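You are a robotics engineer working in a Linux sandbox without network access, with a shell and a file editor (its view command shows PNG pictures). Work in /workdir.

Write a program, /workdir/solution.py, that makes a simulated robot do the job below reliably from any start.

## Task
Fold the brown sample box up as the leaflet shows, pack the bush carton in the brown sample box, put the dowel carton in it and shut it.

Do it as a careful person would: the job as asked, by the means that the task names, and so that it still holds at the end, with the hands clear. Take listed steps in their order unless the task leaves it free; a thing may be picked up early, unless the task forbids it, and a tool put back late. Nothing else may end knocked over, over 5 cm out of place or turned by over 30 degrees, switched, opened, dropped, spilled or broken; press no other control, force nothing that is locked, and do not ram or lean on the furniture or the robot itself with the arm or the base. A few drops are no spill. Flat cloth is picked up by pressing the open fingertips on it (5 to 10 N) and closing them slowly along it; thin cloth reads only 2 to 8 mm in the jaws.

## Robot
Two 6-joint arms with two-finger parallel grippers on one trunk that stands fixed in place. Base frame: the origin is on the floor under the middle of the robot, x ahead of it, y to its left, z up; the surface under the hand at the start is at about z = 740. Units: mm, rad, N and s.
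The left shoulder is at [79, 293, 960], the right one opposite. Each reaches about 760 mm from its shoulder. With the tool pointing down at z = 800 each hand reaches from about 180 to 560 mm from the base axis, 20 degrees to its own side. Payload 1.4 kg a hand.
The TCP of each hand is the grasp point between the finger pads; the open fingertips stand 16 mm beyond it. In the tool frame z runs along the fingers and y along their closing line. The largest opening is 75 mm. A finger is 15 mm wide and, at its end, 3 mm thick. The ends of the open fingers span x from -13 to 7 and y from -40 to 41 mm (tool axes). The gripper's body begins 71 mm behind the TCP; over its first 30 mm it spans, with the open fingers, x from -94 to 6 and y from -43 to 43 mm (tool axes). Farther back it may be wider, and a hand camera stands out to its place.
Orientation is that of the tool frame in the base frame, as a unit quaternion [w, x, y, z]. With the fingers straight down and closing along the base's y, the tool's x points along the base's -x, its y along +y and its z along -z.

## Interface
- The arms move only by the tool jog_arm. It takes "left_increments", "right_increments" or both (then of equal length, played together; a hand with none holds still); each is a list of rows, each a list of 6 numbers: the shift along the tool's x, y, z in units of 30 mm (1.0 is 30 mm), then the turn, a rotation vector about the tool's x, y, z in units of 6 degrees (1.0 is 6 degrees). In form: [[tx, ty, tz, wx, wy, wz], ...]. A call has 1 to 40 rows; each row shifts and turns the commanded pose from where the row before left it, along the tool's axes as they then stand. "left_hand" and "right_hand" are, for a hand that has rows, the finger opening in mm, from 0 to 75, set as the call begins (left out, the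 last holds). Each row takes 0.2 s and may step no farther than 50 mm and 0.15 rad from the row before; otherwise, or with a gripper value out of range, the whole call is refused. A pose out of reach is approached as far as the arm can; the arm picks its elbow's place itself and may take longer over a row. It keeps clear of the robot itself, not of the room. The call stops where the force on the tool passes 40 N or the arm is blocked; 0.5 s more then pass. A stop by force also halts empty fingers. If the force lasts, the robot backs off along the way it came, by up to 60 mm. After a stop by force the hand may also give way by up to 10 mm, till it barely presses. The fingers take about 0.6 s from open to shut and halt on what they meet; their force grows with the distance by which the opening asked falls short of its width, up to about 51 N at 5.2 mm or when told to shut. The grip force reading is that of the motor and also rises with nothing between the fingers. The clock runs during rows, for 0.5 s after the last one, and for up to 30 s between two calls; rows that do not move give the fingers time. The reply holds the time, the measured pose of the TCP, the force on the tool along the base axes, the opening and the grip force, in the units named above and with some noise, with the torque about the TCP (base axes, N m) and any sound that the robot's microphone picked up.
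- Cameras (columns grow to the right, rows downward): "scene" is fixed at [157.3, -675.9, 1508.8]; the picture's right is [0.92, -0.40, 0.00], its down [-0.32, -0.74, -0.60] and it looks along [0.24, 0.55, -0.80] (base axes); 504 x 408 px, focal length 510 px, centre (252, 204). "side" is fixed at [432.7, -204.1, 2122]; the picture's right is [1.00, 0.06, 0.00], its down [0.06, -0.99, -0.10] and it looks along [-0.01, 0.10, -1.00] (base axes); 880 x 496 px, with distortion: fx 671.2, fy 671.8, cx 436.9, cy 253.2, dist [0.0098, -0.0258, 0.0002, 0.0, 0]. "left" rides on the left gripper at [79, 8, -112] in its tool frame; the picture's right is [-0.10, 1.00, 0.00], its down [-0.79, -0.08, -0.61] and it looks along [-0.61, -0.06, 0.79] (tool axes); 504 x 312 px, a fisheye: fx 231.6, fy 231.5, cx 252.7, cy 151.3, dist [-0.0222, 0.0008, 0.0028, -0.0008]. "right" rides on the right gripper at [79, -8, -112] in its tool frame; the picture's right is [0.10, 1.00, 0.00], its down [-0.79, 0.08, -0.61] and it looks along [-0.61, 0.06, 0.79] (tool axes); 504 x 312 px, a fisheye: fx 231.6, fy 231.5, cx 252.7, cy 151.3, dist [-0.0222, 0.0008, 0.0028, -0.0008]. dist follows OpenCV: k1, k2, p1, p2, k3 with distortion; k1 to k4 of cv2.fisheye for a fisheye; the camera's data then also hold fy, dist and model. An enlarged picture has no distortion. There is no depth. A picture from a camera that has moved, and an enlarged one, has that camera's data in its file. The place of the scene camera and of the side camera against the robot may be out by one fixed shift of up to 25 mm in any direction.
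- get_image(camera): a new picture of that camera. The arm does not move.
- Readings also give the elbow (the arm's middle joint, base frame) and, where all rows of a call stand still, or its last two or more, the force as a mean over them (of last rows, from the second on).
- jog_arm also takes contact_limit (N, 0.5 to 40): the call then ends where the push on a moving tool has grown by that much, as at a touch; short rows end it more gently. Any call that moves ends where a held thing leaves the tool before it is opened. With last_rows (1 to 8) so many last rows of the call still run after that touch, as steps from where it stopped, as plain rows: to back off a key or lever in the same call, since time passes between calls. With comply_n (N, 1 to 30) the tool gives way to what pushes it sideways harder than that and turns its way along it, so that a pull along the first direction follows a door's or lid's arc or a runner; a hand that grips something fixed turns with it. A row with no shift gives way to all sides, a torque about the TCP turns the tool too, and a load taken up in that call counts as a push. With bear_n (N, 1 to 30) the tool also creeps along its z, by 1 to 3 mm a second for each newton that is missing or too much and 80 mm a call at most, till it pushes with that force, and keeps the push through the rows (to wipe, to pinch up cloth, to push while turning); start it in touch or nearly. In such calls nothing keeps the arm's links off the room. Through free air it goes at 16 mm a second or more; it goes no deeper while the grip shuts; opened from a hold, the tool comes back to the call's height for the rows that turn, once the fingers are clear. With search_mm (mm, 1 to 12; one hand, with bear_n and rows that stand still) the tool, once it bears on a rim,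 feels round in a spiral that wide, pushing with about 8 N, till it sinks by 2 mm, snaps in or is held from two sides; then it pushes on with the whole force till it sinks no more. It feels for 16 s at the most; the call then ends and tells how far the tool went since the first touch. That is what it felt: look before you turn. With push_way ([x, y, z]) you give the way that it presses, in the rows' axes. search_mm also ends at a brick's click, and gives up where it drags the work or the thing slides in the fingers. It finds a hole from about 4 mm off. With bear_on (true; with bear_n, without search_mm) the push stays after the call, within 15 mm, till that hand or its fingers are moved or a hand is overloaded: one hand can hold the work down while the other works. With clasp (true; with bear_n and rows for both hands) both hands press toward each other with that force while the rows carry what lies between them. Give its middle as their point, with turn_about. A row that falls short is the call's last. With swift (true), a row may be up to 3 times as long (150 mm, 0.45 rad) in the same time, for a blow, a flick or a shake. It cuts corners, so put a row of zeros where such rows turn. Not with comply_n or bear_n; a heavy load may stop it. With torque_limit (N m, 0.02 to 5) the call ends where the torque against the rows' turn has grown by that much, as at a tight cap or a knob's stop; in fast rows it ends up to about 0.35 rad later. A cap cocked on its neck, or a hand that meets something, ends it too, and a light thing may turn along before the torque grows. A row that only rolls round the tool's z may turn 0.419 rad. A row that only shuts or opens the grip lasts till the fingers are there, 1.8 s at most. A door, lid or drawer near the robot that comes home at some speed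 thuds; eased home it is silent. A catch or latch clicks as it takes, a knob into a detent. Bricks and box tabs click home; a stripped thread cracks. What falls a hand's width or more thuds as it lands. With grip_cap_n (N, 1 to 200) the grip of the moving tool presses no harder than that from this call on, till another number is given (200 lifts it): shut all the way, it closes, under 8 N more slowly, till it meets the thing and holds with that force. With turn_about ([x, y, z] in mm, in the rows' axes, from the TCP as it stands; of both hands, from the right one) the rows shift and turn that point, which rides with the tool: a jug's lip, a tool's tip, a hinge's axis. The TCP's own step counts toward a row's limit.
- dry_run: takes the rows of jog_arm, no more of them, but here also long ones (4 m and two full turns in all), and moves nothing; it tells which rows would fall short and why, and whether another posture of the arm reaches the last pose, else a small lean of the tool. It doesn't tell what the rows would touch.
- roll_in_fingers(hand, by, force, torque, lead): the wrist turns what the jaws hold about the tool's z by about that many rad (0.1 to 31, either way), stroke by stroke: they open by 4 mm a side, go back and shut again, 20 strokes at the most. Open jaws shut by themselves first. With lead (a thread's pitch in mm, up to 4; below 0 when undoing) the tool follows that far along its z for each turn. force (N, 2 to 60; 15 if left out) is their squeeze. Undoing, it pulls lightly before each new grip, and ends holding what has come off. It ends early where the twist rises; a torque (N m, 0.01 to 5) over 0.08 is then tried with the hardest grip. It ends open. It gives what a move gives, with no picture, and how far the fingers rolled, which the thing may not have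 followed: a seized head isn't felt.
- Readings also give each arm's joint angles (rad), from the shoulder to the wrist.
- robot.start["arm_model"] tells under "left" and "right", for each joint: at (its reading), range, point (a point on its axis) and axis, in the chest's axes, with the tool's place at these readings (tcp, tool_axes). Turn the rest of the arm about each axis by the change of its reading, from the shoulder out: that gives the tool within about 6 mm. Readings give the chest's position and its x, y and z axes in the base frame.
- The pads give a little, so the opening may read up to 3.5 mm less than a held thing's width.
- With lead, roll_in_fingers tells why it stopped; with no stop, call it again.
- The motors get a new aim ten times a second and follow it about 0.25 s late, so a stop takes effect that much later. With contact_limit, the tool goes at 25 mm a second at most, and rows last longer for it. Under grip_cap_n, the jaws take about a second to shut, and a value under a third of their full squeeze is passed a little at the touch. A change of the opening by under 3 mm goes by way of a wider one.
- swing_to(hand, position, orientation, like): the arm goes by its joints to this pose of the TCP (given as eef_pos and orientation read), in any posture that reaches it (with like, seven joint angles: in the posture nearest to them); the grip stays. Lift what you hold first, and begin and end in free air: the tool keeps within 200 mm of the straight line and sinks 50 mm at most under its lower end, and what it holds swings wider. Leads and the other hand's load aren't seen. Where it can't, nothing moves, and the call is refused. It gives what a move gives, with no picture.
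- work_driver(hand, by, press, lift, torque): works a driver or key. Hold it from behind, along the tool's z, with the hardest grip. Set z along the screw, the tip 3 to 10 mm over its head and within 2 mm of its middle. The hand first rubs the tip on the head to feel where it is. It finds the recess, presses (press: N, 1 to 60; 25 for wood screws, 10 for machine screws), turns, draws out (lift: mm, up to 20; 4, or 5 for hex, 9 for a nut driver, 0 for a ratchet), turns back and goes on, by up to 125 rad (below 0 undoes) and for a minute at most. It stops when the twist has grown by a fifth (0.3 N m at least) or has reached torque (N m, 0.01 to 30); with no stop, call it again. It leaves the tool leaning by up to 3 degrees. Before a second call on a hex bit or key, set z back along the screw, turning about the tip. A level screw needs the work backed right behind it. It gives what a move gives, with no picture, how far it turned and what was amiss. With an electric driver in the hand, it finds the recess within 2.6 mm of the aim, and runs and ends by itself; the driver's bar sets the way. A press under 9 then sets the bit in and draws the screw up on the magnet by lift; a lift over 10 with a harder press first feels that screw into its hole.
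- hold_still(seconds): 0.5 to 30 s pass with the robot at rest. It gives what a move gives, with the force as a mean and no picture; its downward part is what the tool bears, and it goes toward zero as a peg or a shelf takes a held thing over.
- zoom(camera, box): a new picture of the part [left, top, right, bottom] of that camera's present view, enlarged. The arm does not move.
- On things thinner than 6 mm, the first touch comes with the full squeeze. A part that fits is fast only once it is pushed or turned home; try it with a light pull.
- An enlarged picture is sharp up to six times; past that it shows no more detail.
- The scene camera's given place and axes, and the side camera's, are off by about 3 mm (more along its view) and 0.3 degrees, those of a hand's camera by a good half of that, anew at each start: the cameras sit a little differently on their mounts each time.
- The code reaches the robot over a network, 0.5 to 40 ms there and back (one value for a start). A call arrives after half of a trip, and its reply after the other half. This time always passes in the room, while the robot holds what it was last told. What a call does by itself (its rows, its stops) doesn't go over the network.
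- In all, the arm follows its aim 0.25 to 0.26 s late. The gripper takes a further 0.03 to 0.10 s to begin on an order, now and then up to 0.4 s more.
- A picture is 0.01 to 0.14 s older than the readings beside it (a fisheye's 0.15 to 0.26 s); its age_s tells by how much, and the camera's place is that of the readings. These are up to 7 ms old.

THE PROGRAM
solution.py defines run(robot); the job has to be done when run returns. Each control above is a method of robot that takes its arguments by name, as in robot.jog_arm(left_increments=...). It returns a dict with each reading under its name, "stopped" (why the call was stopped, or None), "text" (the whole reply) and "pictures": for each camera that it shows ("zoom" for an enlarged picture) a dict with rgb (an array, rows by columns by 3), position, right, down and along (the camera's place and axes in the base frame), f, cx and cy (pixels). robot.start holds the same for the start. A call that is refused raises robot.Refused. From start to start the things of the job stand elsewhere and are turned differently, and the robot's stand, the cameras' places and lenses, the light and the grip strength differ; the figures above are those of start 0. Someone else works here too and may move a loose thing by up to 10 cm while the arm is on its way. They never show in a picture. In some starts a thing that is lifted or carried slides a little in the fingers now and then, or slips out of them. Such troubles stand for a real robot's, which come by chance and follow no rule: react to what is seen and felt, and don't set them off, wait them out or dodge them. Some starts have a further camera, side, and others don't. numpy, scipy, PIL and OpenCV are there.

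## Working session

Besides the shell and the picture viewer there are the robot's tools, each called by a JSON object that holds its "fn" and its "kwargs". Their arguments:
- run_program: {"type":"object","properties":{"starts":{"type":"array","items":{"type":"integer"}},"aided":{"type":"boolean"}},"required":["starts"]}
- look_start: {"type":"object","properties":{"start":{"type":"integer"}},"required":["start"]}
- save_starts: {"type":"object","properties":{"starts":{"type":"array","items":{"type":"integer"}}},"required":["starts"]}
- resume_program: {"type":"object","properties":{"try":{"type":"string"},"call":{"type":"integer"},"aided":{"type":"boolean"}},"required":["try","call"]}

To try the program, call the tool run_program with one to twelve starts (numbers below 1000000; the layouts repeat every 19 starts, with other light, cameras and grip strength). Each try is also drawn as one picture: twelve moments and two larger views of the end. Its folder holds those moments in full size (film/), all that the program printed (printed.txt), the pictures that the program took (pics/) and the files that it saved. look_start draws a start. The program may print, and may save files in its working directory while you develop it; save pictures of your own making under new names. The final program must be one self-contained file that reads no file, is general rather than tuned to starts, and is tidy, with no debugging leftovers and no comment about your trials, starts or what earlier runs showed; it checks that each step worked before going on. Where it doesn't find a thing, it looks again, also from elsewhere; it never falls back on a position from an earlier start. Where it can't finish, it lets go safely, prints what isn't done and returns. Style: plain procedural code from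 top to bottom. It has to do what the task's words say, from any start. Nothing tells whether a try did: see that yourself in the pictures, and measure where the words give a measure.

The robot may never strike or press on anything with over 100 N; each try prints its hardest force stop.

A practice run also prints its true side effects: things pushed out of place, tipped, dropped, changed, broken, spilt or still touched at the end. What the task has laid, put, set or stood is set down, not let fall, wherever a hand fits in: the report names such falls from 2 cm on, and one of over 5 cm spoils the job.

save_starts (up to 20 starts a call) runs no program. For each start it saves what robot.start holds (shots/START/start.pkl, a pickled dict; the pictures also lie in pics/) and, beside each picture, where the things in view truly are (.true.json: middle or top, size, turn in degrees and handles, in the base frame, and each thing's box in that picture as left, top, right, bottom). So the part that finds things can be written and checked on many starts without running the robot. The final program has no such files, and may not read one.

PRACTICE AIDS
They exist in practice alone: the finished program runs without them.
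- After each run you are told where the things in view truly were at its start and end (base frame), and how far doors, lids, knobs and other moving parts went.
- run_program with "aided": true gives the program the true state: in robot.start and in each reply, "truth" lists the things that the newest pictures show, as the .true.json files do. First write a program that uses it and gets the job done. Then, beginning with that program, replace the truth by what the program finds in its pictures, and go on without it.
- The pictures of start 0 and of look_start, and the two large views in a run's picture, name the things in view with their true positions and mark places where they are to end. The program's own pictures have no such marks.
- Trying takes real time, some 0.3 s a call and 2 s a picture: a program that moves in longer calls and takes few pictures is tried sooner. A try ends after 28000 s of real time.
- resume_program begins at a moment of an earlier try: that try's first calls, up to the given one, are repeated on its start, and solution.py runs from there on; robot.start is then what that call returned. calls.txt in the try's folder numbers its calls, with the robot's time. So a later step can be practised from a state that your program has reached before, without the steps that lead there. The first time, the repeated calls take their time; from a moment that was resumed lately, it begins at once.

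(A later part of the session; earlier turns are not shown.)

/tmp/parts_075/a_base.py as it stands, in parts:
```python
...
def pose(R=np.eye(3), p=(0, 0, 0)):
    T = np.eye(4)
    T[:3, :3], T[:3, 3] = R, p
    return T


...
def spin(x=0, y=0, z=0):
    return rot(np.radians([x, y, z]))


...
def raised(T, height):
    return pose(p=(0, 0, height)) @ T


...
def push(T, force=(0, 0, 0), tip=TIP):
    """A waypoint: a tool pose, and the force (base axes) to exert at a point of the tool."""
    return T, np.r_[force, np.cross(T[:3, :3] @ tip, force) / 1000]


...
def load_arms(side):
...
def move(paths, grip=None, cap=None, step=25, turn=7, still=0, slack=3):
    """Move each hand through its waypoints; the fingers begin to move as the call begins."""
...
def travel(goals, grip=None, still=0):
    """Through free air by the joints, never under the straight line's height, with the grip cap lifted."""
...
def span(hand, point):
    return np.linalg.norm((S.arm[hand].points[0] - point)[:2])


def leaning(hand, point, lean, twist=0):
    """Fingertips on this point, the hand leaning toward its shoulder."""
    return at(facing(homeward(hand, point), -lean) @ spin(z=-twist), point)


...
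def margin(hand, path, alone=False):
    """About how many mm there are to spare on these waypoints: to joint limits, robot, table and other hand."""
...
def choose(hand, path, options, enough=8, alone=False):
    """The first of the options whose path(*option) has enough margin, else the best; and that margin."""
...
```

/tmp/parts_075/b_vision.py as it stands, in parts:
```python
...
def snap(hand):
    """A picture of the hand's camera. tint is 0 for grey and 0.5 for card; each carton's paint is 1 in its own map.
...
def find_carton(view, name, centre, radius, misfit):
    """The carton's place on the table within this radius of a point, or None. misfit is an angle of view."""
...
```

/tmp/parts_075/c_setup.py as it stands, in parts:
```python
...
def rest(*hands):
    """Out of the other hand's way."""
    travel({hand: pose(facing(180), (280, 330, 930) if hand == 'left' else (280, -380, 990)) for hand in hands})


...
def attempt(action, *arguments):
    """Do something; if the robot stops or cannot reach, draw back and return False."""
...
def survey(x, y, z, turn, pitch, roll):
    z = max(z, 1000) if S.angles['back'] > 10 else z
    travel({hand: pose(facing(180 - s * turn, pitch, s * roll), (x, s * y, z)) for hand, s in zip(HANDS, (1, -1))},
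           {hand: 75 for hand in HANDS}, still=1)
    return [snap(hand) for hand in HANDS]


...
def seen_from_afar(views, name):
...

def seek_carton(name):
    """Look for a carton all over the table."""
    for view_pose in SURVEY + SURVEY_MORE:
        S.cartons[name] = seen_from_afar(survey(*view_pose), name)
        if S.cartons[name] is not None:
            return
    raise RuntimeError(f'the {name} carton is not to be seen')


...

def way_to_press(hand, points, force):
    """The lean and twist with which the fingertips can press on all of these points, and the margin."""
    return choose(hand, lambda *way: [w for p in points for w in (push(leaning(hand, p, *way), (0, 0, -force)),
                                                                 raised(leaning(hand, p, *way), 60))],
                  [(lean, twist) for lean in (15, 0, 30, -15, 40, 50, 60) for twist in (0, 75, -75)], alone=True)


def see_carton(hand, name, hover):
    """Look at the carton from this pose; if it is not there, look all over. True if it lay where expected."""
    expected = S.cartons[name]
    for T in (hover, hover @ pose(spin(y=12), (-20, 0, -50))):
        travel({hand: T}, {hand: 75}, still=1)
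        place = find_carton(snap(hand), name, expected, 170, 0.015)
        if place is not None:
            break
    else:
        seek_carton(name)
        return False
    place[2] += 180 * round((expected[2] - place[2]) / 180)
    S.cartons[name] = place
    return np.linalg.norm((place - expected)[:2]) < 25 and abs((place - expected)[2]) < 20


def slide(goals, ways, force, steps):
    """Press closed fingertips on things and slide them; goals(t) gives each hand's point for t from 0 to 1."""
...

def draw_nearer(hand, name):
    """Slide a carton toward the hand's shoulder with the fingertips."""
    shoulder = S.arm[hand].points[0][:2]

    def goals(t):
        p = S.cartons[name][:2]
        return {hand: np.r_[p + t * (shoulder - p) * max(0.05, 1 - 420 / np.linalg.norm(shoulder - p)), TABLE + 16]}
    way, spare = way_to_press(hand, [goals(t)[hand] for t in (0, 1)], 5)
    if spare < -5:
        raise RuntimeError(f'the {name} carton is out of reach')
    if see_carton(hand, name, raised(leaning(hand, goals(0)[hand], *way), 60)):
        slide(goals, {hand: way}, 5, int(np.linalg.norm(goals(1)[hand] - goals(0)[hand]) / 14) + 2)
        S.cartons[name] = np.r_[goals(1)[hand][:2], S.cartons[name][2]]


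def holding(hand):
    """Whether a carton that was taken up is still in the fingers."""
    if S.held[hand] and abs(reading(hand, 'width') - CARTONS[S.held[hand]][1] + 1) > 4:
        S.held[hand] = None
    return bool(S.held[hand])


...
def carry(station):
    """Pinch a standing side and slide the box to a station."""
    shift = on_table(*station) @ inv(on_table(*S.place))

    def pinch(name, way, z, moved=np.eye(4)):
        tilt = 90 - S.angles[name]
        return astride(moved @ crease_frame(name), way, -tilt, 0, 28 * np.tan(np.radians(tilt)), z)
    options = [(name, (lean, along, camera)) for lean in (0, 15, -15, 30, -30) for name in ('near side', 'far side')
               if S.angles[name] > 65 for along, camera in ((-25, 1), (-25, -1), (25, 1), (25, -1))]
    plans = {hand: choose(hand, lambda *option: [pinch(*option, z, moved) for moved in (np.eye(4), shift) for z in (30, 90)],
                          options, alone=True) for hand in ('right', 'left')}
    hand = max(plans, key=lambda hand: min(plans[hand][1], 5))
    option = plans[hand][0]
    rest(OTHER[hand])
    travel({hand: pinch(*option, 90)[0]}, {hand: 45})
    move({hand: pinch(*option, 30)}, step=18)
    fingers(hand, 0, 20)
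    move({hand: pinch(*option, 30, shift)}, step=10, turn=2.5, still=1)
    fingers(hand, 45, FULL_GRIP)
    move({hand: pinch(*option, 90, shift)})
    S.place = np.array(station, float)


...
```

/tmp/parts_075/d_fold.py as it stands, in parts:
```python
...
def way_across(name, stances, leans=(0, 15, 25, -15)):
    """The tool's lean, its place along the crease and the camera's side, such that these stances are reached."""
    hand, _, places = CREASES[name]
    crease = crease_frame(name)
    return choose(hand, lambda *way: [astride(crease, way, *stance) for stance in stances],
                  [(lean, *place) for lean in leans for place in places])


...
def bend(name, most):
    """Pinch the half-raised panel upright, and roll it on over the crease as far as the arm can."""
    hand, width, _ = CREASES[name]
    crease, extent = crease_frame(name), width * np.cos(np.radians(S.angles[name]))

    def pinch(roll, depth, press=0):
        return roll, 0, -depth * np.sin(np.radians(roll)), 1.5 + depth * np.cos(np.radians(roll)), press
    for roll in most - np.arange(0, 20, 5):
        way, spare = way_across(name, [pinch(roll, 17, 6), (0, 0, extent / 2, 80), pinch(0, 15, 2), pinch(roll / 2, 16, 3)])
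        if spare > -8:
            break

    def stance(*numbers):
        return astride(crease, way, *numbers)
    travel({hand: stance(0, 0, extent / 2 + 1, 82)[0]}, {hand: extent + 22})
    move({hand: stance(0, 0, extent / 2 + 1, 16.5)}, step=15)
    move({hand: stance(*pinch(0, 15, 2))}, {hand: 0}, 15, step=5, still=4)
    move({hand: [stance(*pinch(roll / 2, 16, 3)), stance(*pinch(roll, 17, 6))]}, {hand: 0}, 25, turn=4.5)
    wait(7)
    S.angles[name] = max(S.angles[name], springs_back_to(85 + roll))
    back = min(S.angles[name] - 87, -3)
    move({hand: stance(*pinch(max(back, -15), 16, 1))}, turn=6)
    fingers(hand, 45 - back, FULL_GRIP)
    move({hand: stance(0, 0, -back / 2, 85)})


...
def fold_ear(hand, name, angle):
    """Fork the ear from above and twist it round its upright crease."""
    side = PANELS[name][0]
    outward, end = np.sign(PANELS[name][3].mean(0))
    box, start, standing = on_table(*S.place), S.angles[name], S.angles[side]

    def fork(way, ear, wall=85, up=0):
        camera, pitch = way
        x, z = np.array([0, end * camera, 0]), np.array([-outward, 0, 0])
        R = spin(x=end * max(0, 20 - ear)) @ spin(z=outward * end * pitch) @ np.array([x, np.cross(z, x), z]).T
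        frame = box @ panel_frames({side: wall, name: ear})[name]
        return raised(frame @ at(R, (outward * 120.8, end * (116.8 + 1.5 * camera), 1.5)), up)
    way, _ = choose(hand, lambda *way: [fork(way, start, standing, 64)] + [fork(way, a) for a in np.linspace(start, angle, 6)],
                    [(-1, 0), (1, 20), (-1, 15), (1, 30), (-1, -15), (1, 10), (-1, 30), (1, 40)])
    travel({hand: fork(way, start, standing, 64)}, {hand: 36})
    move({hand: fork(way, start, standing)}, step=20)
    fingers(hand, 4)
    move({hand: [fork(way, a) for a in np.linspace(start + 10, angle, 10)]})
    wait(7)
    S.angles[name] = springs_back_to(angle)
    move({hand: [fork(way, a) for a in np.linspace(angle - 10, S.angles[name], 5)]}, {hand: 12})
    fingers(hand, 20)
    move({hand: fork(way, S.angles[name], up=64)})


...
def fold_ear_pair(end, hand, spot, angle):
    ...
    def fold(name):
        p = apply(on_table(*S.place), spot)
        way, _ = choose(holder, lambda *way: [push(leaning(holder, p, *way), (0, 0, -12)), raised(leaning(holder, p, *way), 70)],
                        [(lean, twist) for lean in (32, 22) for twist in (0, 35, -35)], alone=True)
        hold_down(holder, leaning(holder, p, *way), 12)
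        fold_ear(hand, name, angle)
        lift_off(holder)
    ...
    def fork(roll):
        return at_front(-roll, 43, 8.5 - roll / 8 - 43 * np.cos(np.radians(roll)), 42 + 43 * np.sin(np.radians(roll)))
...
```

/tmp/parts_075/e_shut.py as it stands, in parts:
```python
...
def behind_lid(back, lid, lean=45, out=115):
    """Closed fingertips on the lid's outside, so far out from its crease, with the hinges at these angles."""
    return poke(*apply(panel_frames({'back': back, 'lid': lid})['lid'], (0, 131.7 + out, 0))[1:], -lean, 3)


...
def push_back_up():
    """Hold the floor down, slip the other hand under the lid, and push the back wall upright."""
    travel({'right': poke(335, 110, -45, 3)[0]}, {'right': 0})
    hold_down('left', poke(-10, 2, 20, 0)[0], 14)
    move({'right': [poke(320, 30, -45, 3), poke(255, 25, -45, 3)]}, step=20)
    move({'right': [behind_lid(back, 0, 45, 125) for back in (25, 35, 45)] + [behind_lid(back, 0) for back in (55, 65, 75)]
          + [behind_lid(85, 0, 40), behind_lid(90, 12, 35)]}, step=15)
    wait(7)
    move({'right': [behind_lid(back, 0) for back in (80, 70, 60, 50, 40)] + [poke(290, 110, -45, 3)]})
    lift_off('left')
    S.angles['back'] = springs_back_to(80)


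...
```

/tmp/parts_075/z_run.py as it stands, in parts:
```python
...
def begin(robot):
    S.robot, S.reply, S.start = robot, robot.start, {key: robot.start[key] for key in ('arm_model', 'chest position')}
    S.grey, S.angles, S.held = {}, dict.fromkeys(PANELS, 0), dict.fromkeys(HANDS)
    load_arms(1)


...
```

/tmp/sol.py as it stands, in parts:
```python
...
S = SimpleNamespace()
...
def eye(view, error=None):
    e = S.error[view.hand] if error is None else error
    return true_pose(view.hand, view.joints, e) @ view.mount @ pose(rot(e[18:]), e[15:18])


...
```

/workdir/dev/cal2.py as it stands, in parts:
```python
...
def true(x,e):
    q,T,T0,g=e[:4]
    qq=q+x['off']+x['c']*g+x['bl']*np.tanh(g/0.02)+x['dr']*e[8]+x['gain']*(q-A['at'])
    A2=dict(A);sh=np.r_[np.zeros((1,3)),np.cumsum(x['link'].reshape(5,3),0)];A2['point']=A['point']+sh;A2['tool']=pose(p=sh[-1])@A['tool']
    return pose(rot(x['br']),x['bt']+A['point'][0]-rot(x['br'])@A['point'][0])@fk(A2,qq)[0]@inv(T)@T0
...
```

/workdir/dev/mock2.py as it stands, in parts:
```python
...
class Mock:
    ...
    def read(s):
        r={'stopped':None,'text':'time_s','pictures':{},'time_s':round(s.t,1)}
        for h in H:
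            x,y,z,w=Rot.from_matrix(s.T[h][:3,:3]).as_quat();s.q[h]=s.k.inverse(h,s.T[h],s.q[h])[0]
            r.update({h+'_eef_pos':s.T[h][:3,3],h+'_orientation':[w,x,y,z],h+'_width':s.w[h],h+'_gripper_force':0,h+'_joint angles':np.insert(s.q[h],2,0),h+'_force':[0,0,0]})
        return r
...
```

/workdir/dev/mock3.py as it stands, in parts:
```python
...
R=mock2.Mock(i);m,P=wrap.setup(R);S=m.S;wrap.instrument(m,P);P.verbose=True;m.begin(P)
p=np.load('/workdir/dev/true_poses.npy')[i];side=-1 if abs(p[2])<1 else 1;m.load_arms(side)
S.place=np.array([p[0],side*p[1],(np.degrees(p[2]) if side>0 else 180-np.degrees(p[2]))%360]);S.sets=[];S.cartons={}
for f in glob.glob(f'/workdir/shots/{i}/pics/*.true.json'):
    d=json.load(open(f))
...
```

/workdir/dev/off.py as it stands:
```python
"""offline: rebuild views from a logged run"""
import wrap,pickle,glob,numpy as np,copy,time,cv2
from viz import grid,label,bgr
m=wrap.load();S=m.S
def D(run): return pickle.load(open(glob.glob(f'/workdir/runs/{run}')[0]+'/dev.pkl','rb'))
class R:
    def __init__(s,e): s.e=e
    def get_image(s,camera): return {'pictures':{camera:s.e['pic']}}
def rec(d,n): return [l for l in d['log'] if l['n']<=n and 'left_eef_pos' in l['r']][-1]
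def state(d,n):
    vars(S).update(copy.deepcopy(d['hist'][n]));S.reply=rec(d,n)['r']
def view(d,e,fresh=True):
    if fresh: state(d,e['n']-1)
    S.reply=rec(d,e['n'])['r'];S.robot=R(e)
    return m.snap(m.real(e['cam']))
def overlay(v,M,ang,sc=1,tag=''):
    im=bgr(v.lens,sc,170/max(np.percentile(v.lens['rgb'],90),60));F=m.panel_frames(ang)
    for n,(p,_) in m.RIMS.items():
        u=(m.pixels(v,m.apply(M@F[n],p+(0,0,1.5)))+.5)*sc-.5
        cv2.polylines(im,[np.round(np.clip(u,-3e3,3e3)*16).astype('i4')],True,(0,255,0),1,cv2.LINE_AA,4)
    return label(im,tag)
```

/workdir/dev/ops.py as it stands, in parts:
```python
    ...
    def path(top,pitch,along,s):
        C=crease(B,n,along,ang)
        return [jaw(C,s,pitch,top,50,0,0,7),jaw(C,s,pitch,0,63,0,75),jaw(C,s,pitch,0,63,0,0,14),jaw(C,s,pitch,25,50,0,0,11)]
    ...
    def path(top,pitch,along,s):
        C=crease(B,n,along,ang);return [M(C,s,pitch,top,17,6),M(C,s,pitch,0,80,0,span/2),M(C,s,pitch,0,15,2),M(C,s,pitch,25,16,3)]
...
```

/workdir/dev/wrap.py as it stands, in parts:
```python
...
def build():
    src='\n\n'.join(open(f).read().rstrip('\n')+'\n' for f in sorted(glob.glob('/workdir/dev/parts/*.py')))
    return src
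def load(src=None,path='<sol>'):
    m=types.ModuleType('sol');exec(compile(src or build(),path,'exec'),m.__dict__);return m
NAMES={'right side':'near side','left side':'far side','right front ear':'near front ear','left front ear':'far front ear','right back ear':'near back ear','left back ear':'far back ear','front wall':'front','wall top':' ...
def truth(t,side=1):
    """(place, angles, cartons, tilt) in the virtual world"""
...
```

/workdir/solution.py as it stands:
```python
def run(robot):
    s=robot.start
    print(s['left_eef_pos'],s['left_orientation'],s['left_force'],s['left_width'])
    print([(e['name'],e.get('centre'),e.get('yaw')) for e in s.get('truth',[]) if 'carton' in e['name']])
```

```bash
cd /workdir/dev; cat mock2.py | head -50; cat > mc.py <<'E'
"""Monte Carlo of carton handling in the kinematic mock: mc.py park|pack N seed"""
import sys,os,json,glob,io,contextlib,numpy as np
sys.path.insert(0,'/workdir/dev')
import wrap,mock2
mode,N,seed=sys.argv[1],int(sys.argv[2]),int(sys.argv[3]);os.chdir('/tmp');rng=np.random.default_rng(seed)
poses=np.load('/workdir/dev/true_poses.npy');bad=0
for trial in range(N):
    i=trial%19;R=mock2.Mock(i);m=wrap.load();S=m.S;m.begin(R)
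    p=poses[i];side=-1 if abs(p[2])<1 else 1;m.load_arms(side)
    S.place=np.array([p[0],side*p[1],(np.degrees(p[2]) if side>0 else 180-np.degrees(p[2]))%360]);S.cartons={}
    for f in glob.glob(f'/workdir/shots/{i}/pics/*.true.json'):
        d=json.load(open(f));S.cartons.update({k:v[:3] for k,v in wrap.truth(d if isinstance(d,list) else d['things'],side)[2].items()})
    if mode=='pack':
        S.place=np.array([376,-10,177.]);S.angles.update({'near side':89,'far side':89,'front':90,'back':42})
        y=rng.choice([250,250,250,300,400]);S.cartons={'bush':np.array([rng.choice([310,420,470]),y,0.]),'dowel':np.array([rng.choice([310,420]),250,0.])}
    name='bush' if mode=='pack' else rng.choice(['bush','dowel']);a=rng.uniform(0,6.3)
    S.cartons[name]=S.cartons[name]+np.r_[rng.uniform(50,100)*np.array([np.cos(a),np.sin(a)]),rng.uniform(-20,20) if mode=='park' else rng.uniform(0,180)]
    at0=S.cartons[name].round();m.look=lambda h,*u:True;m.snap=lambda h:None
    m.find_carton=lambda v,name,*a:S.cartons[name].copy();m.holding=lambda h:bool(S.held[h])
    m.rest(*m.HANDS);out=io.StringIO()
    with contextlib.redirect_stdout(out): ok=m.attempt(m.park_cartons if mode=='park' else m.pack_bush)
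    if not ok or out.getvalue():
        bad+=not ok;print(i,ok,name,at0,'span',round(m.span('left',(*at0[:2],0))),'->',S.cartons[name].round(),set(out.getvalue().split('\n'))-{''})
print('failed',bad,'of',N)
E
(time python3 mc.py park 57 1) > /tmp/mc1.txt 2>&1 & (time python3 mc.py pack 76 2) > /tmp/mc2.txt 2>&1; wait; cut -c1-190 /tmp/mc1.txt /tmp/mc2.txt
```

```text
import sys,os,runpy,numpy as np
sys.path.insert(0,'/workdir/dev')
import wrap,sheet
from scipy.spatial.transform import Rotation as Rot
H=('left','right')
class Mock:
    Refused=KeyError;mock=1
    def __init__(s,i=0):
        s.k=wrap.load();s.st=st=sheet.load(i);k=s.k;k.S.reply=st;k.S.start=st;k.load_arms(1)
        s.T=dict(k.S.command);s.q=dict(k.S.joints);s.w={h:75 for h in H};s.t=0;s.start={**st,**s.read()};s.start['pictures']=st['pictures']
    def read(s):
        r={'stopped':None,'text':'time_s','pictures':{},'time_s':round(s.t,1)}
        for h in H:
            x,y,z,w=Rot.from_matrix(s.T[h][:3,:3]).as_quat();s.q[h]=s.k.inverse(h,s.T[h],s.q[h])[0]
            r.update({h+'_eef_pos':s.T[h][:3,3],h+'_orientation':[w,x,y,z],h+'_width':s.w[h],h+'_gripper_force':0,h+'_joint angles':np.insert(s.q[h],2,0),h+'_force':[0,0,0]})
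        return r
    def jog_arm(s,**k):
        n=0
        for h in H:
            rows=k.get(h+'_increments',[]);assert len(rows)<=40;n=max(n,len(rows))
            for v in rows:
                v=np.array(v)
                if np.linalg.norm(v[:3])*30>50 or np.linalg.norm(v[3:])*np.radians(6)>.15: print('  ROW TOO LONG',v.round(2))
                s.T[h]=s.T[h]@s.k.pose(s.k.rot(np.radians(v[3:]*6)),v[:3]*30);s.q[h]=s.k.inverse(h,s.T[h],s.q[h])[0]
            s.w[h]=k.get(h+'_hand',s.w[h])
        s.t+=.5+.2*n
        return s.read()
    def hold_still(s,seconds): s.t+=seconds;return s.read()
    def get_image(s,camera): return {**s.read(),'pictures':{camera:s.st['pictures'][camera]}}
if __name__=='__main__':
    os.chdir('/tmp');runpy.run_path('/workdir/solution.py')['run'](Mock(int(sys.argv[1]) if len(sys.argv)>1 else 0));print('mock done')
failed 0 of 57

real	0m14.159s
user	0m13.994s
sys	0m0.092s
8 False bush [255. 447. 145.] span 244 -> [190. 398. 145.] set()
13 False bush [221. 269.  21.] span 164 -> [167. 279.  21.] set()
17 False bush [221. 358. 128.] span 171 -> [173. 341. 128.] {'put_in: the bush carton is out of reach'}
12 False bush [253. 274.  12.] span 195 -> [188. 283.  12.] set()
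failed 4 of 76

real	0m14.900s
user	0m14.601s
sys	0m0.138s
```

```bash
cd /workdir/dev; python3 - <<'E'
import re
f='parts/c_setup.py';s=open(f).read()
old=s[s.index('def draw_nearer'):s.index('def holding')]
new='''def bring_in_reach(hand, name):
    """Slide a carton with the fingertips: toward the hand's shoulder, or outward if it lies too near the robot."""
    p = np.r_[S.cartons[name][:2], TABLE + 16]
    inward = (S.arm[hand].points[0] - p) * (1, 1, 0) * max(0.05, 1 - 420 / span(hand, p))
    shift = inward if p[0] > 300 else np.array([340 - p[0], 0, 0])
    way, spare = way_to_press(hand, [p, p + shift], 5)
    if spare < -5:
        seek_carton(name)
        raise RuntimeError(f'the {name} carton is out of reach')
    if see_carton(hand, name, raised(leaning(hand, p, *way), 60)):
        p[:2] = S.cartons[name][:2]
        slide(lambda t: {hand: p + t * shift}, {hand: way}, 5, int(np.linalg.norm(shift) / 14) + 2)
        S.cartons[name][:2] += shift[:2]


'''
s=s.replace(old,new).replace('draw_nearer(hand, name)','bring_in_reach(hand, name)')
old=s[s.index("    expected = S.cartons[name]\n    for T in"):s.index("    else:\n        seek_carton(name)\n        return False\n    place[2]")]
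new='''    expected, second = S.cartons[name], hover @ pose(spin(y=12), (-20, 0, -50))
    for T in (hover, second if margin(hand, second, alone=True) > 0 else raised(hover, 15)):
        travel({hand: T}, {hand: 75}, still=1)
        place = find_carton(snap(hand), name, expected, 170, 0.015)
        if place is not None:
            break
'''
s=s.replace(old,new)
open(f,'w').write(s)
E
python3 mc.py park 95 3 > /tmp/mc1.txt 2>&1 & python3 mc.py pack 152 2 > /tmp/mc2.txt 2>&1; wait; cut -c1-190 /tmp/mc1.txt /tmp/mc2.txt; python3 tr.py 075_start3 424 436 | cut -c1-150;  python3 tr.py 075_start18 110 116 | cut -c1-150; python3 tr.py 075_start18 427 434 | cut -c1-150; python3 tr.py 075_start18 44 49 | cut -c1-190
```

```text
7 False bush [777.  53. 156.] span 758 -> [777.  53. 156.] {'move_carton: the bush carton is out of reach'}
failed 1 of 95
failed 0 of 152
424 lift r [-88 221   2][-139  221   50] w70 G0 F3 fwing:21 [378 -26 176]  
425 lift r [-70 219  81][-140  219   82] w70 G0 F8    
426 travel r [-96 218  93][-171  218   94] w75 G0 F3    
428 travel r [-83 220  74][-137  220   74] w54 G0 F5    
429 lift r [-84 219  12][-138  219   10] w54 G0 F2    
430 lift r [-84 221   2][-138  221   -1] w54 G0 F6    
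431 lift r [-84 222   0][-138  222   -3] w54 G0 F18    
432 fingers r [-90 222  -1][-136  222   -3] w46 G4 F17    
433 fingers r [-91 222  -1][-134  221   -3] w44 G4 F17    
434 fingers r [-93 220   4][-133  219    2] w40 G0 F3    stopped in row 1 (right hand): the force on the tool passed 
435 retreat l [ 125 -345  174][ 130 -420  174] w75 G0 F2    
436 fingers r [-84 221   4][-143  220    1] w60 G0 F1    
110 lift r [-149   29    3][-88  29   5] w60 G0 F6  [339 -42 180]  
111 lift r [-148   28    0][-88  28   2] w60 G0 F18    
112 fingers r [-145   28    0][-92  28   2] w54 G2 F16  [341 -42 180]  
113 fingers r [-145   28    0][-94  28   2] w51 G8 F16    
114 lift r [-144   27    1][-93  27   2] w50 G7 F21 fside:22   
115 lift r [-145   26   12][-99  26   9] w46 G0 F1    stopped in row 2 (right hand): the force on the tool passed 
116 retreat l [  58 -363  173][  57 -438  173] w75 G0 F4    
427 lift l [ 121 -309  174][ 129 -384  174] w75 G0 F2 r [-83 220   0][-118  219    2] w34 G4 F22 fwing:37 [366 -24 173]  
428 lift r [-82 221   0][-115  220    7] w34 G23 F24 fwing:45   
429 lift r [-80 220  -1][-112  219   12] w34 G22 F24 fwing:56   
430 lift r [-79 219  -2][-109  219   15] w34 G21 F26 fwing:64   
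431 lift r [-83 219   2][-108  218   24] w34 G21 F26 fwing:74   
432 lift    
433 lift r [-92 216  10][-122  216   39] w42 G0 F2 fwing:40   stopped in row 2 (right hand): the force on the tool passed 
434 retreat l [ 126 -338  173][ 134 -412  173] w75 G0 F5    
45 travel l [   1 -116   58] w0 G43 F5 r [  1 231  58] w0 G45 F4  [ 310 -222  175]  
46 slide l [   1 -114    8] w0 G43 F13 r [  7 232   1] w0 G45 F8    
47 slide l [ -11 -143   19] w0 G43 F6 r [ -6 182   1] w0 G0 F1  [ 319 -189  176]  stopped in row 7 (right hand): the force on the tool passed 
48 retreat l [   7 -188  115] w0 G42 F3    
49 retreat r [ -9 211 109] w0 G0 F2    
```

```bash
cd /workdir/dev; python3 - <<'E'
def sub(f,*pairs):
    s=open(f).read()
    for a,b in pairs:
        assert s.count(a)==1,a
        s=s.replace(a,b)
    open(f,'w').write(s)
sub('parts/c_setup.py',
("""        S.cartons[name] = seen_from_afar(survey(*view_pose), name)
        if S.cartons[name] is not None:
            return
""","""        place = seen_from_afar(survey(*view_pose), name)
        if place is not None:
            S.cartons[name] = place
            return
"""),
("""    options = [(name, (lean, along, camera)) for lean""","""
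    def path(*option):
        return [pinch(*option, z, moved) for moved in (np.eye(4), shift) for z in (30, 90)]
    options = [(name, (lean, along, camera)) for lean"""),
("""    plans = {hand: choose(hand, lambda *option: [pinch(*option, z, moved) for moved in (np.eye(4), shift) for z in (30, 90)],
                          options, alone=True) for hand in ('right', 'left')}
""","""    plans = {hand: choose(hand, path, options, alone=True) for hand in ('right', 'left')}
"""))
sub('parts/d_fold.py',
("""        way, spare = way_across(name, [pinch(roll, 17, 6), (0, 0, extent / 2, 80), pinch(0, 15, 2), pinch(roll / 2, 16, 3)])
""","""        way, spare = way_across(name, [pinch(roll, 17, 6), (0, 0, extent / 2, 80), pinch(0, 15, 2),
                                       pinch(roll / 2, 16, 3)])
"""),
("""    way, _ = choose(hand, lambda *way: [fork(way, start, standing, 64)] + [fork(way, a) for a in np.linspace(start, angle, 6)],
                    [(-1, 0), (1, 20), (-1, 15), (1, 30), (-1, -15), (1, 10), (-1, 30), (1, 40)])
""","""
    def path(*way):
        return [fork(way, start, standing, 64)] + [fork(way, a) for a in np.linspace(start, angle, 6)]
    way, _ = choose(hand, path, [(-1, 0), (1, 20), (-1, 15), (1, 30), (-1, -15), (1, 10), (-1, 30), (1, 40)])
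"""),
("""        way, _ = choose(holder, lambda *way: [push(leaning(holder, p, *way), (0, 0, -12)), raised(leaning(holder, p, *way), 70)],
                        [(lean, twist) for lean in (32, 22) for twist in (0, 35, -35)], alone=True)
""","""        way, _ = way_to_press(holder, [p], 12, product((32, 22), (0, 35, -35)))
"""))
sub('parts/c_setup.py',
("""def way_to_press(hand, points, force):
    \"\"\"The lean and twist with which the fingertips can press on all of these points, and the margin.\"\"\"
    return choose(hand, lambda *way: [w for p in points for w in (push(leaning(hand, p, *way), (0, 0, -force)),
                                                                 raised(leaning(hand, p, *way), 60))],
                  [(lean, twist) for lean in (15, 0, 30, -15, 40, 50, 60) for twist in (0, 75, -75)], alone=True)
""","""def way_to_press(hand, points, force, ways=None):
    \"\"\"The lean and twist with which the fingertips can press on all of these points, and the margin.\"\"\"
    def path(*way):
        poses = [leaning(hand, p, *way) for p in points]
        return [waypoint for T in poses for waypoint in (push(T, (0, 0, -force)), raised(T, 65))]
    return choose(hand, path, ways or product((15, 0, 30, -15, 40, 50, 60), (0, 75, -75)), alone=True)
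"""))
sub('parts/e_shut.py',
("""    move({'right': [behind_lid(back, 0, 45, 125) for back in (25, 35, 45)] + [behind_lid(back, 0) for back in (55, 65, 75)]
          + [behind_lid(85, 0, 40), behind_lid(90, 12, 35)]}, step=15)
""","""    rising = [behind_lid(back, 0, 45, 125 if back < 50 else 115) for back in range(25, 80, 10)]
    move({'right': rising + [behind_lid(85, 0, 40), behind_lid(90, 12, 35)]}, step=15)
"""))
E
python3 -c "import wrap;open('/tmp/s.py','w').write(wrap.build())"; awk 'length>120{print FNR": "length}' /tmp/s.py; python3 mc.py park 38 5; python3 mock3.py 0 lay_out_blank 2>&1 | tail -3;  python3 mock3.py 0 fold_ears '(392,-25,175)' "{'near side':82,'far side':82}" 2>&1 | tail -3; python3 mock3.py 0 raise_back,pack_bush,pack_dowel '(372,-8,177)' "{'near side':89,'far side':89,'front':90,'flap':40}" 2>&1 | tail -3; cp full.py ../solution.py
```

```text
failed 0 of 38
0 lay_out_blank True t 64 calls 37 [340. -42. 180.]
0 fold_ears True t 178 calls 79 [362. -25. 177.]
0 raise_back True t 61 calls 26 [372.  -8. 177.]
0 pack_bush True t 79 calls 40 [372.  -8. 177.]
0 pack_dowel True t 98 calls 54 [372.  -8. 177.]
```

{"fn": "run_program", "kwargs": {"starts": [42,28,33,34,29,30,31,32], "aided": true}}

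```text
start 42: the program ran to its end; ended at 1258 s after 730 calls; force stops 0; side effects: none; picture: runs/080_start42/film.png
truly, at the start (base frame, mm): brown sample box middle [424.0, -219.0, 741.0], turned -177.0 degrees; bush carton middle [618.0, 111.0, 748.0], turned 9.0 degrees; brown sample box inside top [424.0, -221.0, 743.0], turned -177.0 degrees; dowel carton middle [452.0, 284.0, 748.0], turned -49.0 degrees; brown sample box right side middle [305.0, -225.0, 741.0], turned to -0.0 degrees (shut 90.0, open 0.0); brown sample box right front ear middle [301.0, -122.0, 741.0], turned to -0.0 degrees (shut 90.0, open 0.0); brown sample box front wall middle [419.0, -115.0, 741.0], turned to -0.0 degrees (shut 90.0, open 0.0); brown sample box right back ear middle [310.0, -327.0, 741.0], turned to 0.0 degrees (shut 90.0, open 0.0); brown sample box back wall middle [429.0, -324.0, 741.0], turned to -0.0 degrees (shut 90.0, open 0.0); brown sample box wall top middle [418.0, -84.0, 741.0], turned to -0.0 degrees (shut 90.0, open 0.0); brown sample box inner wall middle [417.0, -54.0, 741.0], turned to -0.0 degrees (shut 90.0, open 0.0); brown sample box left side middle [543.0, -214.0, 741.0], turned to -0.0 degrees (shut 90.0, open 0.0); brown sample box left front ear middle [538.0, -112.0, 741.0], turned to -0.0 degrees (shut 90.0, open 0.0); brown sample box left back ear middle [548.0, -317.0, 741.0], turned to 0.0 degrees (shut 90.0, open 0.0); brown sample box right lid wing middle [325.0, -431.0, 741.0], turned to 0.0 degrees (shut 90.0, open 0.0); brown sample box lid middle [433.0, -423.0, 741.0], turned to 0.0 degrees (shut 90.0, open 0.0)
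truly, at the end (base frame, mm): brown sample box middle [379.0, -16.0, 741.0], turned 177.0 degrees; bush carton middle [413.0, -12.0, 751.0], turned -93.0 degrees; brown sample box inside top [378.0, -17.0, 743.0], turned 177.0 degrees; dowel carton middle [343.0, -12.0, 751.0], turned -93.0 degrees; brown sample box wall top middle [382.0, 58.0, 797.0], turned to 79.1 degrees (shut 90.0, open 0.0); brown sample box front wall middle [382.0, 61.0, 769.0], turned to 89.6 degrees (shut 90.0, open 0.0); brown sample box inner wall middle [382.0, 54.0, 771.0], turned to 100.1 degrees (shut 90.0, open 0.0); brown sample box lid flap middle [382.0, 50.0, 767.0], turned to 86.4 degrees (shut 90.0, open 0.0); brown sample box right front ear middle [320.0, 61.0, 769.0], turned to 89.6 degrees (shut 90.0, open 0.0); brown sample box left front ear middle [444.0, 55.0, 769.0], turned to 89.6 degrees (shut 90.0, open 0.0); brown sample box lid middle [378.0, -22.0, 793.0], turned to 93.6 degrees (shut 90.0, open 0.0); brown sample box right lid wing middle [292.0, -15.0, 772.0], turned to 91.4 degrees (shut 90.0, open 0.0); brown sample box right side middle [287.0, -11.0, 769.0], turned to 89.6 degrees (shut 90.0, open 0.0); brown sample box left lid wing middle [466.0, -23.0, 772.0], turned to 88.1 degrees (shut 90.0, open 0.0); brown sample box left side middle [470.0, -20.0, 769.0], turned to 89.6 degrees (shut 90.0, open 0.0); brown sample box back wall middle [375.0, -93.0, 769.0], turned to 89.0 degrees (shut 90.0, open 0.0)
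truly, parts that move: brown sample box right side turns from 90 (shut) to 0 (open) degrees: -0 at the start, -0 to 142.1 on the way, 89.6 at the end; brown sample box right front ear turns from 90 (shut) to 0 (open) degrees: -0 at the start, -12.2 to 137.7 on the way, 89.6 at the end; brown sample box front wall turns from 90 (shut) to 0 (open) degrees: -0 at the start, -1.8 to 90.7 on the way, 89.6 at the end; brown sample box right back ear turns from 90 (shut) to 0 (open) degrees: 0 at the start, -12.4 to 150.4 on the way, 89.6 at the end; brown sample box back wall turns from 90 (shut) to 0 (open) degrees: -0 at the start, -1.6 to 90.4 on the way, 89 at the end; brown sample box wall top turns from 90 (shut) to 0 (open) degrees: -0 at the start, -1.5 to 80.3 on the way, 79.1 at the end; brown sample box inner wall turns from 90 (shut) to 0 (open) degrees: -0 at the start, -0 to 125.4 on the way, 100.1 at the end; brown sample box left side turns from 90 (shut) to 0 (open) degrees: -0 at the start, -0 to 143.3 on the way, 89.6 at the end
== find_blank True call 12 t8 [ 424 -219  183]
== park_cartons True call 31 t38 [ 424 -220  182]
== lay_out_blank True call 61 t80 [335 -52 181]
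== fold_sides True call 228 t368 [406 -21 175]
== fold_ears True call 365 t619 [374 -20 174]
  [395] ['roll_front', 'lock_front'] heard: click, click
== fold_front True call 402 t707 [374 -19 174]
== crease_lid True call 640 t1094 [378 -10 177]
== raise_back True call 668 t1158 [378 -11 178]
== pack_bush True call 683 t1178 [378 -11 178]
== pack_dowel True call 698 t1196 [378 -11 178]
== shut_box True call 730 t1258 [379 -16 177]
wall 789 near side:90 far side:90 near front ear:90 far front ear:90 front:90 top:79 inner:100 back:89 lid:94 near wing:91 far wing:88 flap:86

start 28: the program ran to its end; ended at 1188 s after 686 calls; force stops 0; side effects: none; picture: runs/080_start28/film.png
truly, at the start (base frame, mm): brown sample box middle [319.0, -74.0, 741.0], turned 158.0 degrees; bush carton middle [435.0, 225.0, 748.0], turned -29.0 degrees; brown sample box inside top [318.0, -76.0, 743.0], turned 158.0 degrees; dowel carton middle [587.0, 306.0, 748.0], turned -99.0 degrees; brown sample box back wall middle [280.0, -171.0, 741.0], turned to -0.0 degrees (shut 90.0, open 0.0); brown sample box left side middle [429.0, -119.0, 741.0], turned to -0.0 degrees (shut 90.0, open 0.0); brown sample box front wall middle [358.0, 22.0, 741.0], turned to -0.0 degrees (shut 90.0, open 0.0); brown sample box right side middle [209.0, -30.0, 741.0], turned to -0.0 degrees (shut 90.0, open 0.0); brown sample box left back ear middle [391.0, -214.0, 741.0], turned to 0.0 degrees (shut 90.0, open 0.0); brown sample box right back ear middle [170.0, -125.0, 741.0], turned to 0.0 degrees (shut 90.0, open 0.0); brown sample box wall top middle [370.0, 51.0, 741.0], turned to -0.0 degrees (shut 90.0, open 0.0); brown sample box left front ear middle [468.0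, -24.0, 741.0], turned to -0.0 degrees (shut 90.0, open 0.0); brown sample box right front ear middle [247.0, 65.0, 741.0], turned to -0.0 degrees (shut 90.0, open 0.0); brown sample box lid middle [242.0, -263.0, 741.0], turned to -0.0 degrees (shut 90.0, open 0.0); brown sample box inner wall middle [381.0, 79.0, 741.0], turned to -0.0 degrees (shut 90.0, open 0.0); brown sample box left lid wing middle [341.0, -307.0, 741.0], turned to 0.0 degrees (shut 90.0, open 0.0)
truly, at the end (base frame, mm): brown sample box middle [376.0, -11.0, 741.0], turned 177.0 degrees; bush carton middle [411.0, -11.0, 751.0], turned -93.0 degrees; brown sample box inside top [376.0, -13.0, 743.0], turned 177.0 degrees; brown sample box wall top middle [380.0, 62.0, 797.0], turned to 77.6 degrees (shut 90.0, open 0.0); brown sample box front wall middle [381.0, 66.0, 769.0], turned to 89.6 degrees (shut 90.0, open 0.0); brown sample box inner wall middle [380.0, 59.0, 771.0], turned to 101.4 degrees (shut 90.0, open 0.0); brown sample box lid flap middle [380.0, 55.0, 767.0], turned to 87.4 degrees (shut 90.0, open 0.0); brown sample box right front ear middle [318.0, 66.0, 769.0], turned to 89.6 degrees (shut 90.0, open 0.0); brown sample box left front ear middle [443.0, 59.0, 769.0], turned to 89.6 degrees (shut 90.0, open 0.0); brown sample box lid middle [376.0, -16.0, 793.0], turned to 92.8 degrees (shut 90.0, open 0.0); brown sample box right lid wing middle [289.0, -9.0, 772.0], turned to 90.6 degrees (shut 90.0, open 0.0); brown sample box right side middle [285.0, -6.0, 769.0], turned to 89.5 degrees (shut 90.0, open 0.0); brown sample box left lid wing middle [464.0, -19.0, 772.0], turned to 88.1 degrees (shut 90.0, open 0.0); brown sample box left side middle [468.0, -16.0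, 769.0], turned to 89.6 degrees (shut 90.0, open 0.0); brown sample box back wall middle [372.0, -87.0, 769.0], turned to 89.8 degrees (shut 90.0, open 0.0); brown sample box right back ear middle [310.0, -81.0, 769.0], turned to 89.6 degrees (shut 90.0, open 0.0)
truly, parts that move: brown sample box back wall turns from 90 (shut) to 0 (open) degrees: -0 at the start, -1.6 to 90.4 on the way, 89.8 at the end; brown sample box left side turns from 90 (shut) to 0 (open) degrees: -0 at the start, -0 to 141.2 on the way, 89.6 at the end; brown sample box front wall turns from 90 (shut) to 0 (open) degrees: -0 at the start, -0.5 to 90.9 on the way, 89.6 at the end; brown sample box right side turns from 90 (shut) to 0 (open) degrees: -0 at the start, -0 to 139.4 on the way, 89.5 at the end; brown sample box left back ear turns from 90 (shut) to 0 (open) degrees: 0 at the start, -10.7 to 152.5 on the way, 89.6 at the end; brown sample box right back ear turns from 90 (shut) to 0 (open) degrees: 0 at the start, -6.8 to 149.6 on the way, 89.6 at the end; brown sample box wall top turns from 90 (shut) to 0 (open) degrees: -0 at the start, -0.7 to 80 on the way, 77.6 at the end; brown sample box left front ear turns from 90 (shut) to 0 (open) degrees: -0 at the start, -10.5 to 138.2 on the way, 89.6 at the end
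== find_blank True call 12 t9 [319 -74 158]
move_carton: the left hand cannot reach its goal
move_carton: the left hand cannot reach its goal
== park_cartons True call 41 t49 [319 -74 158]
== lay_out_blank True call 89 t118 [340 -42 176]
== fold_sides True call 209 t307 [405 -24 174]
== fold_ears True call 315 t520 [370 -29 177]
  [345] ['roll_front', 'lock_front'] heard: click, click
== fold_front True call 352 t610 [370 -29 177]
== crease_lid True call 583 t988 [376  -6 177]
== raise_back True call 611 t1052 [376  -7 177]
== pack_bush True call 626 t1072 [376  -7 177]
== pack_dowel True call 654 t1127 [376  -7 177]
== shut_box True call 686 t1188 [376 -11 177]
wall 767 near side:90 far side:90 near front ear:90 far front ear:90 front:90 top:78 inner:101 back:90 lid:93 near wing:91 far wing:88 flap:87

start 33: the program ran to its end; ended at 1277 s after 744 calls; force stops 0; side effects: none; picture: runs/080_start33/film.png
truly, at the start (base frame, mm): brown sample box middle [411.0, -92.0, 741.0], turned -162.0 degrees; bush carton middle [638.0, 313.0, 748.0], turned -8.0 degrees; brown sample box inside top [412.0, -94.0, 743.0], turned -162.0 degrees; dowel carton middle [485.0, 258.0, 748.0], turned 49.0 degrees; brown sample box right lid wing middle [374.0, -322.0, 741.0], turned to 0.0 degrees (shut 90.0, open 0.0); brown sample box right back ear middle [330.0, -227.0, 741.0], turned to 0.0 degrees (shut 90.0, open 0.0); brown sample box lid flap middle [505.0, -375.0, 741.0], turned to 0.0 degrees (shut 90.0, open 0.0); brown sample box lid middle [475.0, -285.0, 741.0], turned to 0.0 degrees (shut 90.0, open 0.0); brown sample box back wall middle [444.0, -191.0, 741.0], turned to -0.0 degrees (shut 90.0, open 0.0); brown sample box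 right side middle [298.0, -130.0, 741.0], turned to -0.0 degrees (shut 90.0, open 0.0); brown sample box left lid wing middle [579.0, -254.0, 741.0], turned to 0.0 degrees (shut 90.0, open 0.0)
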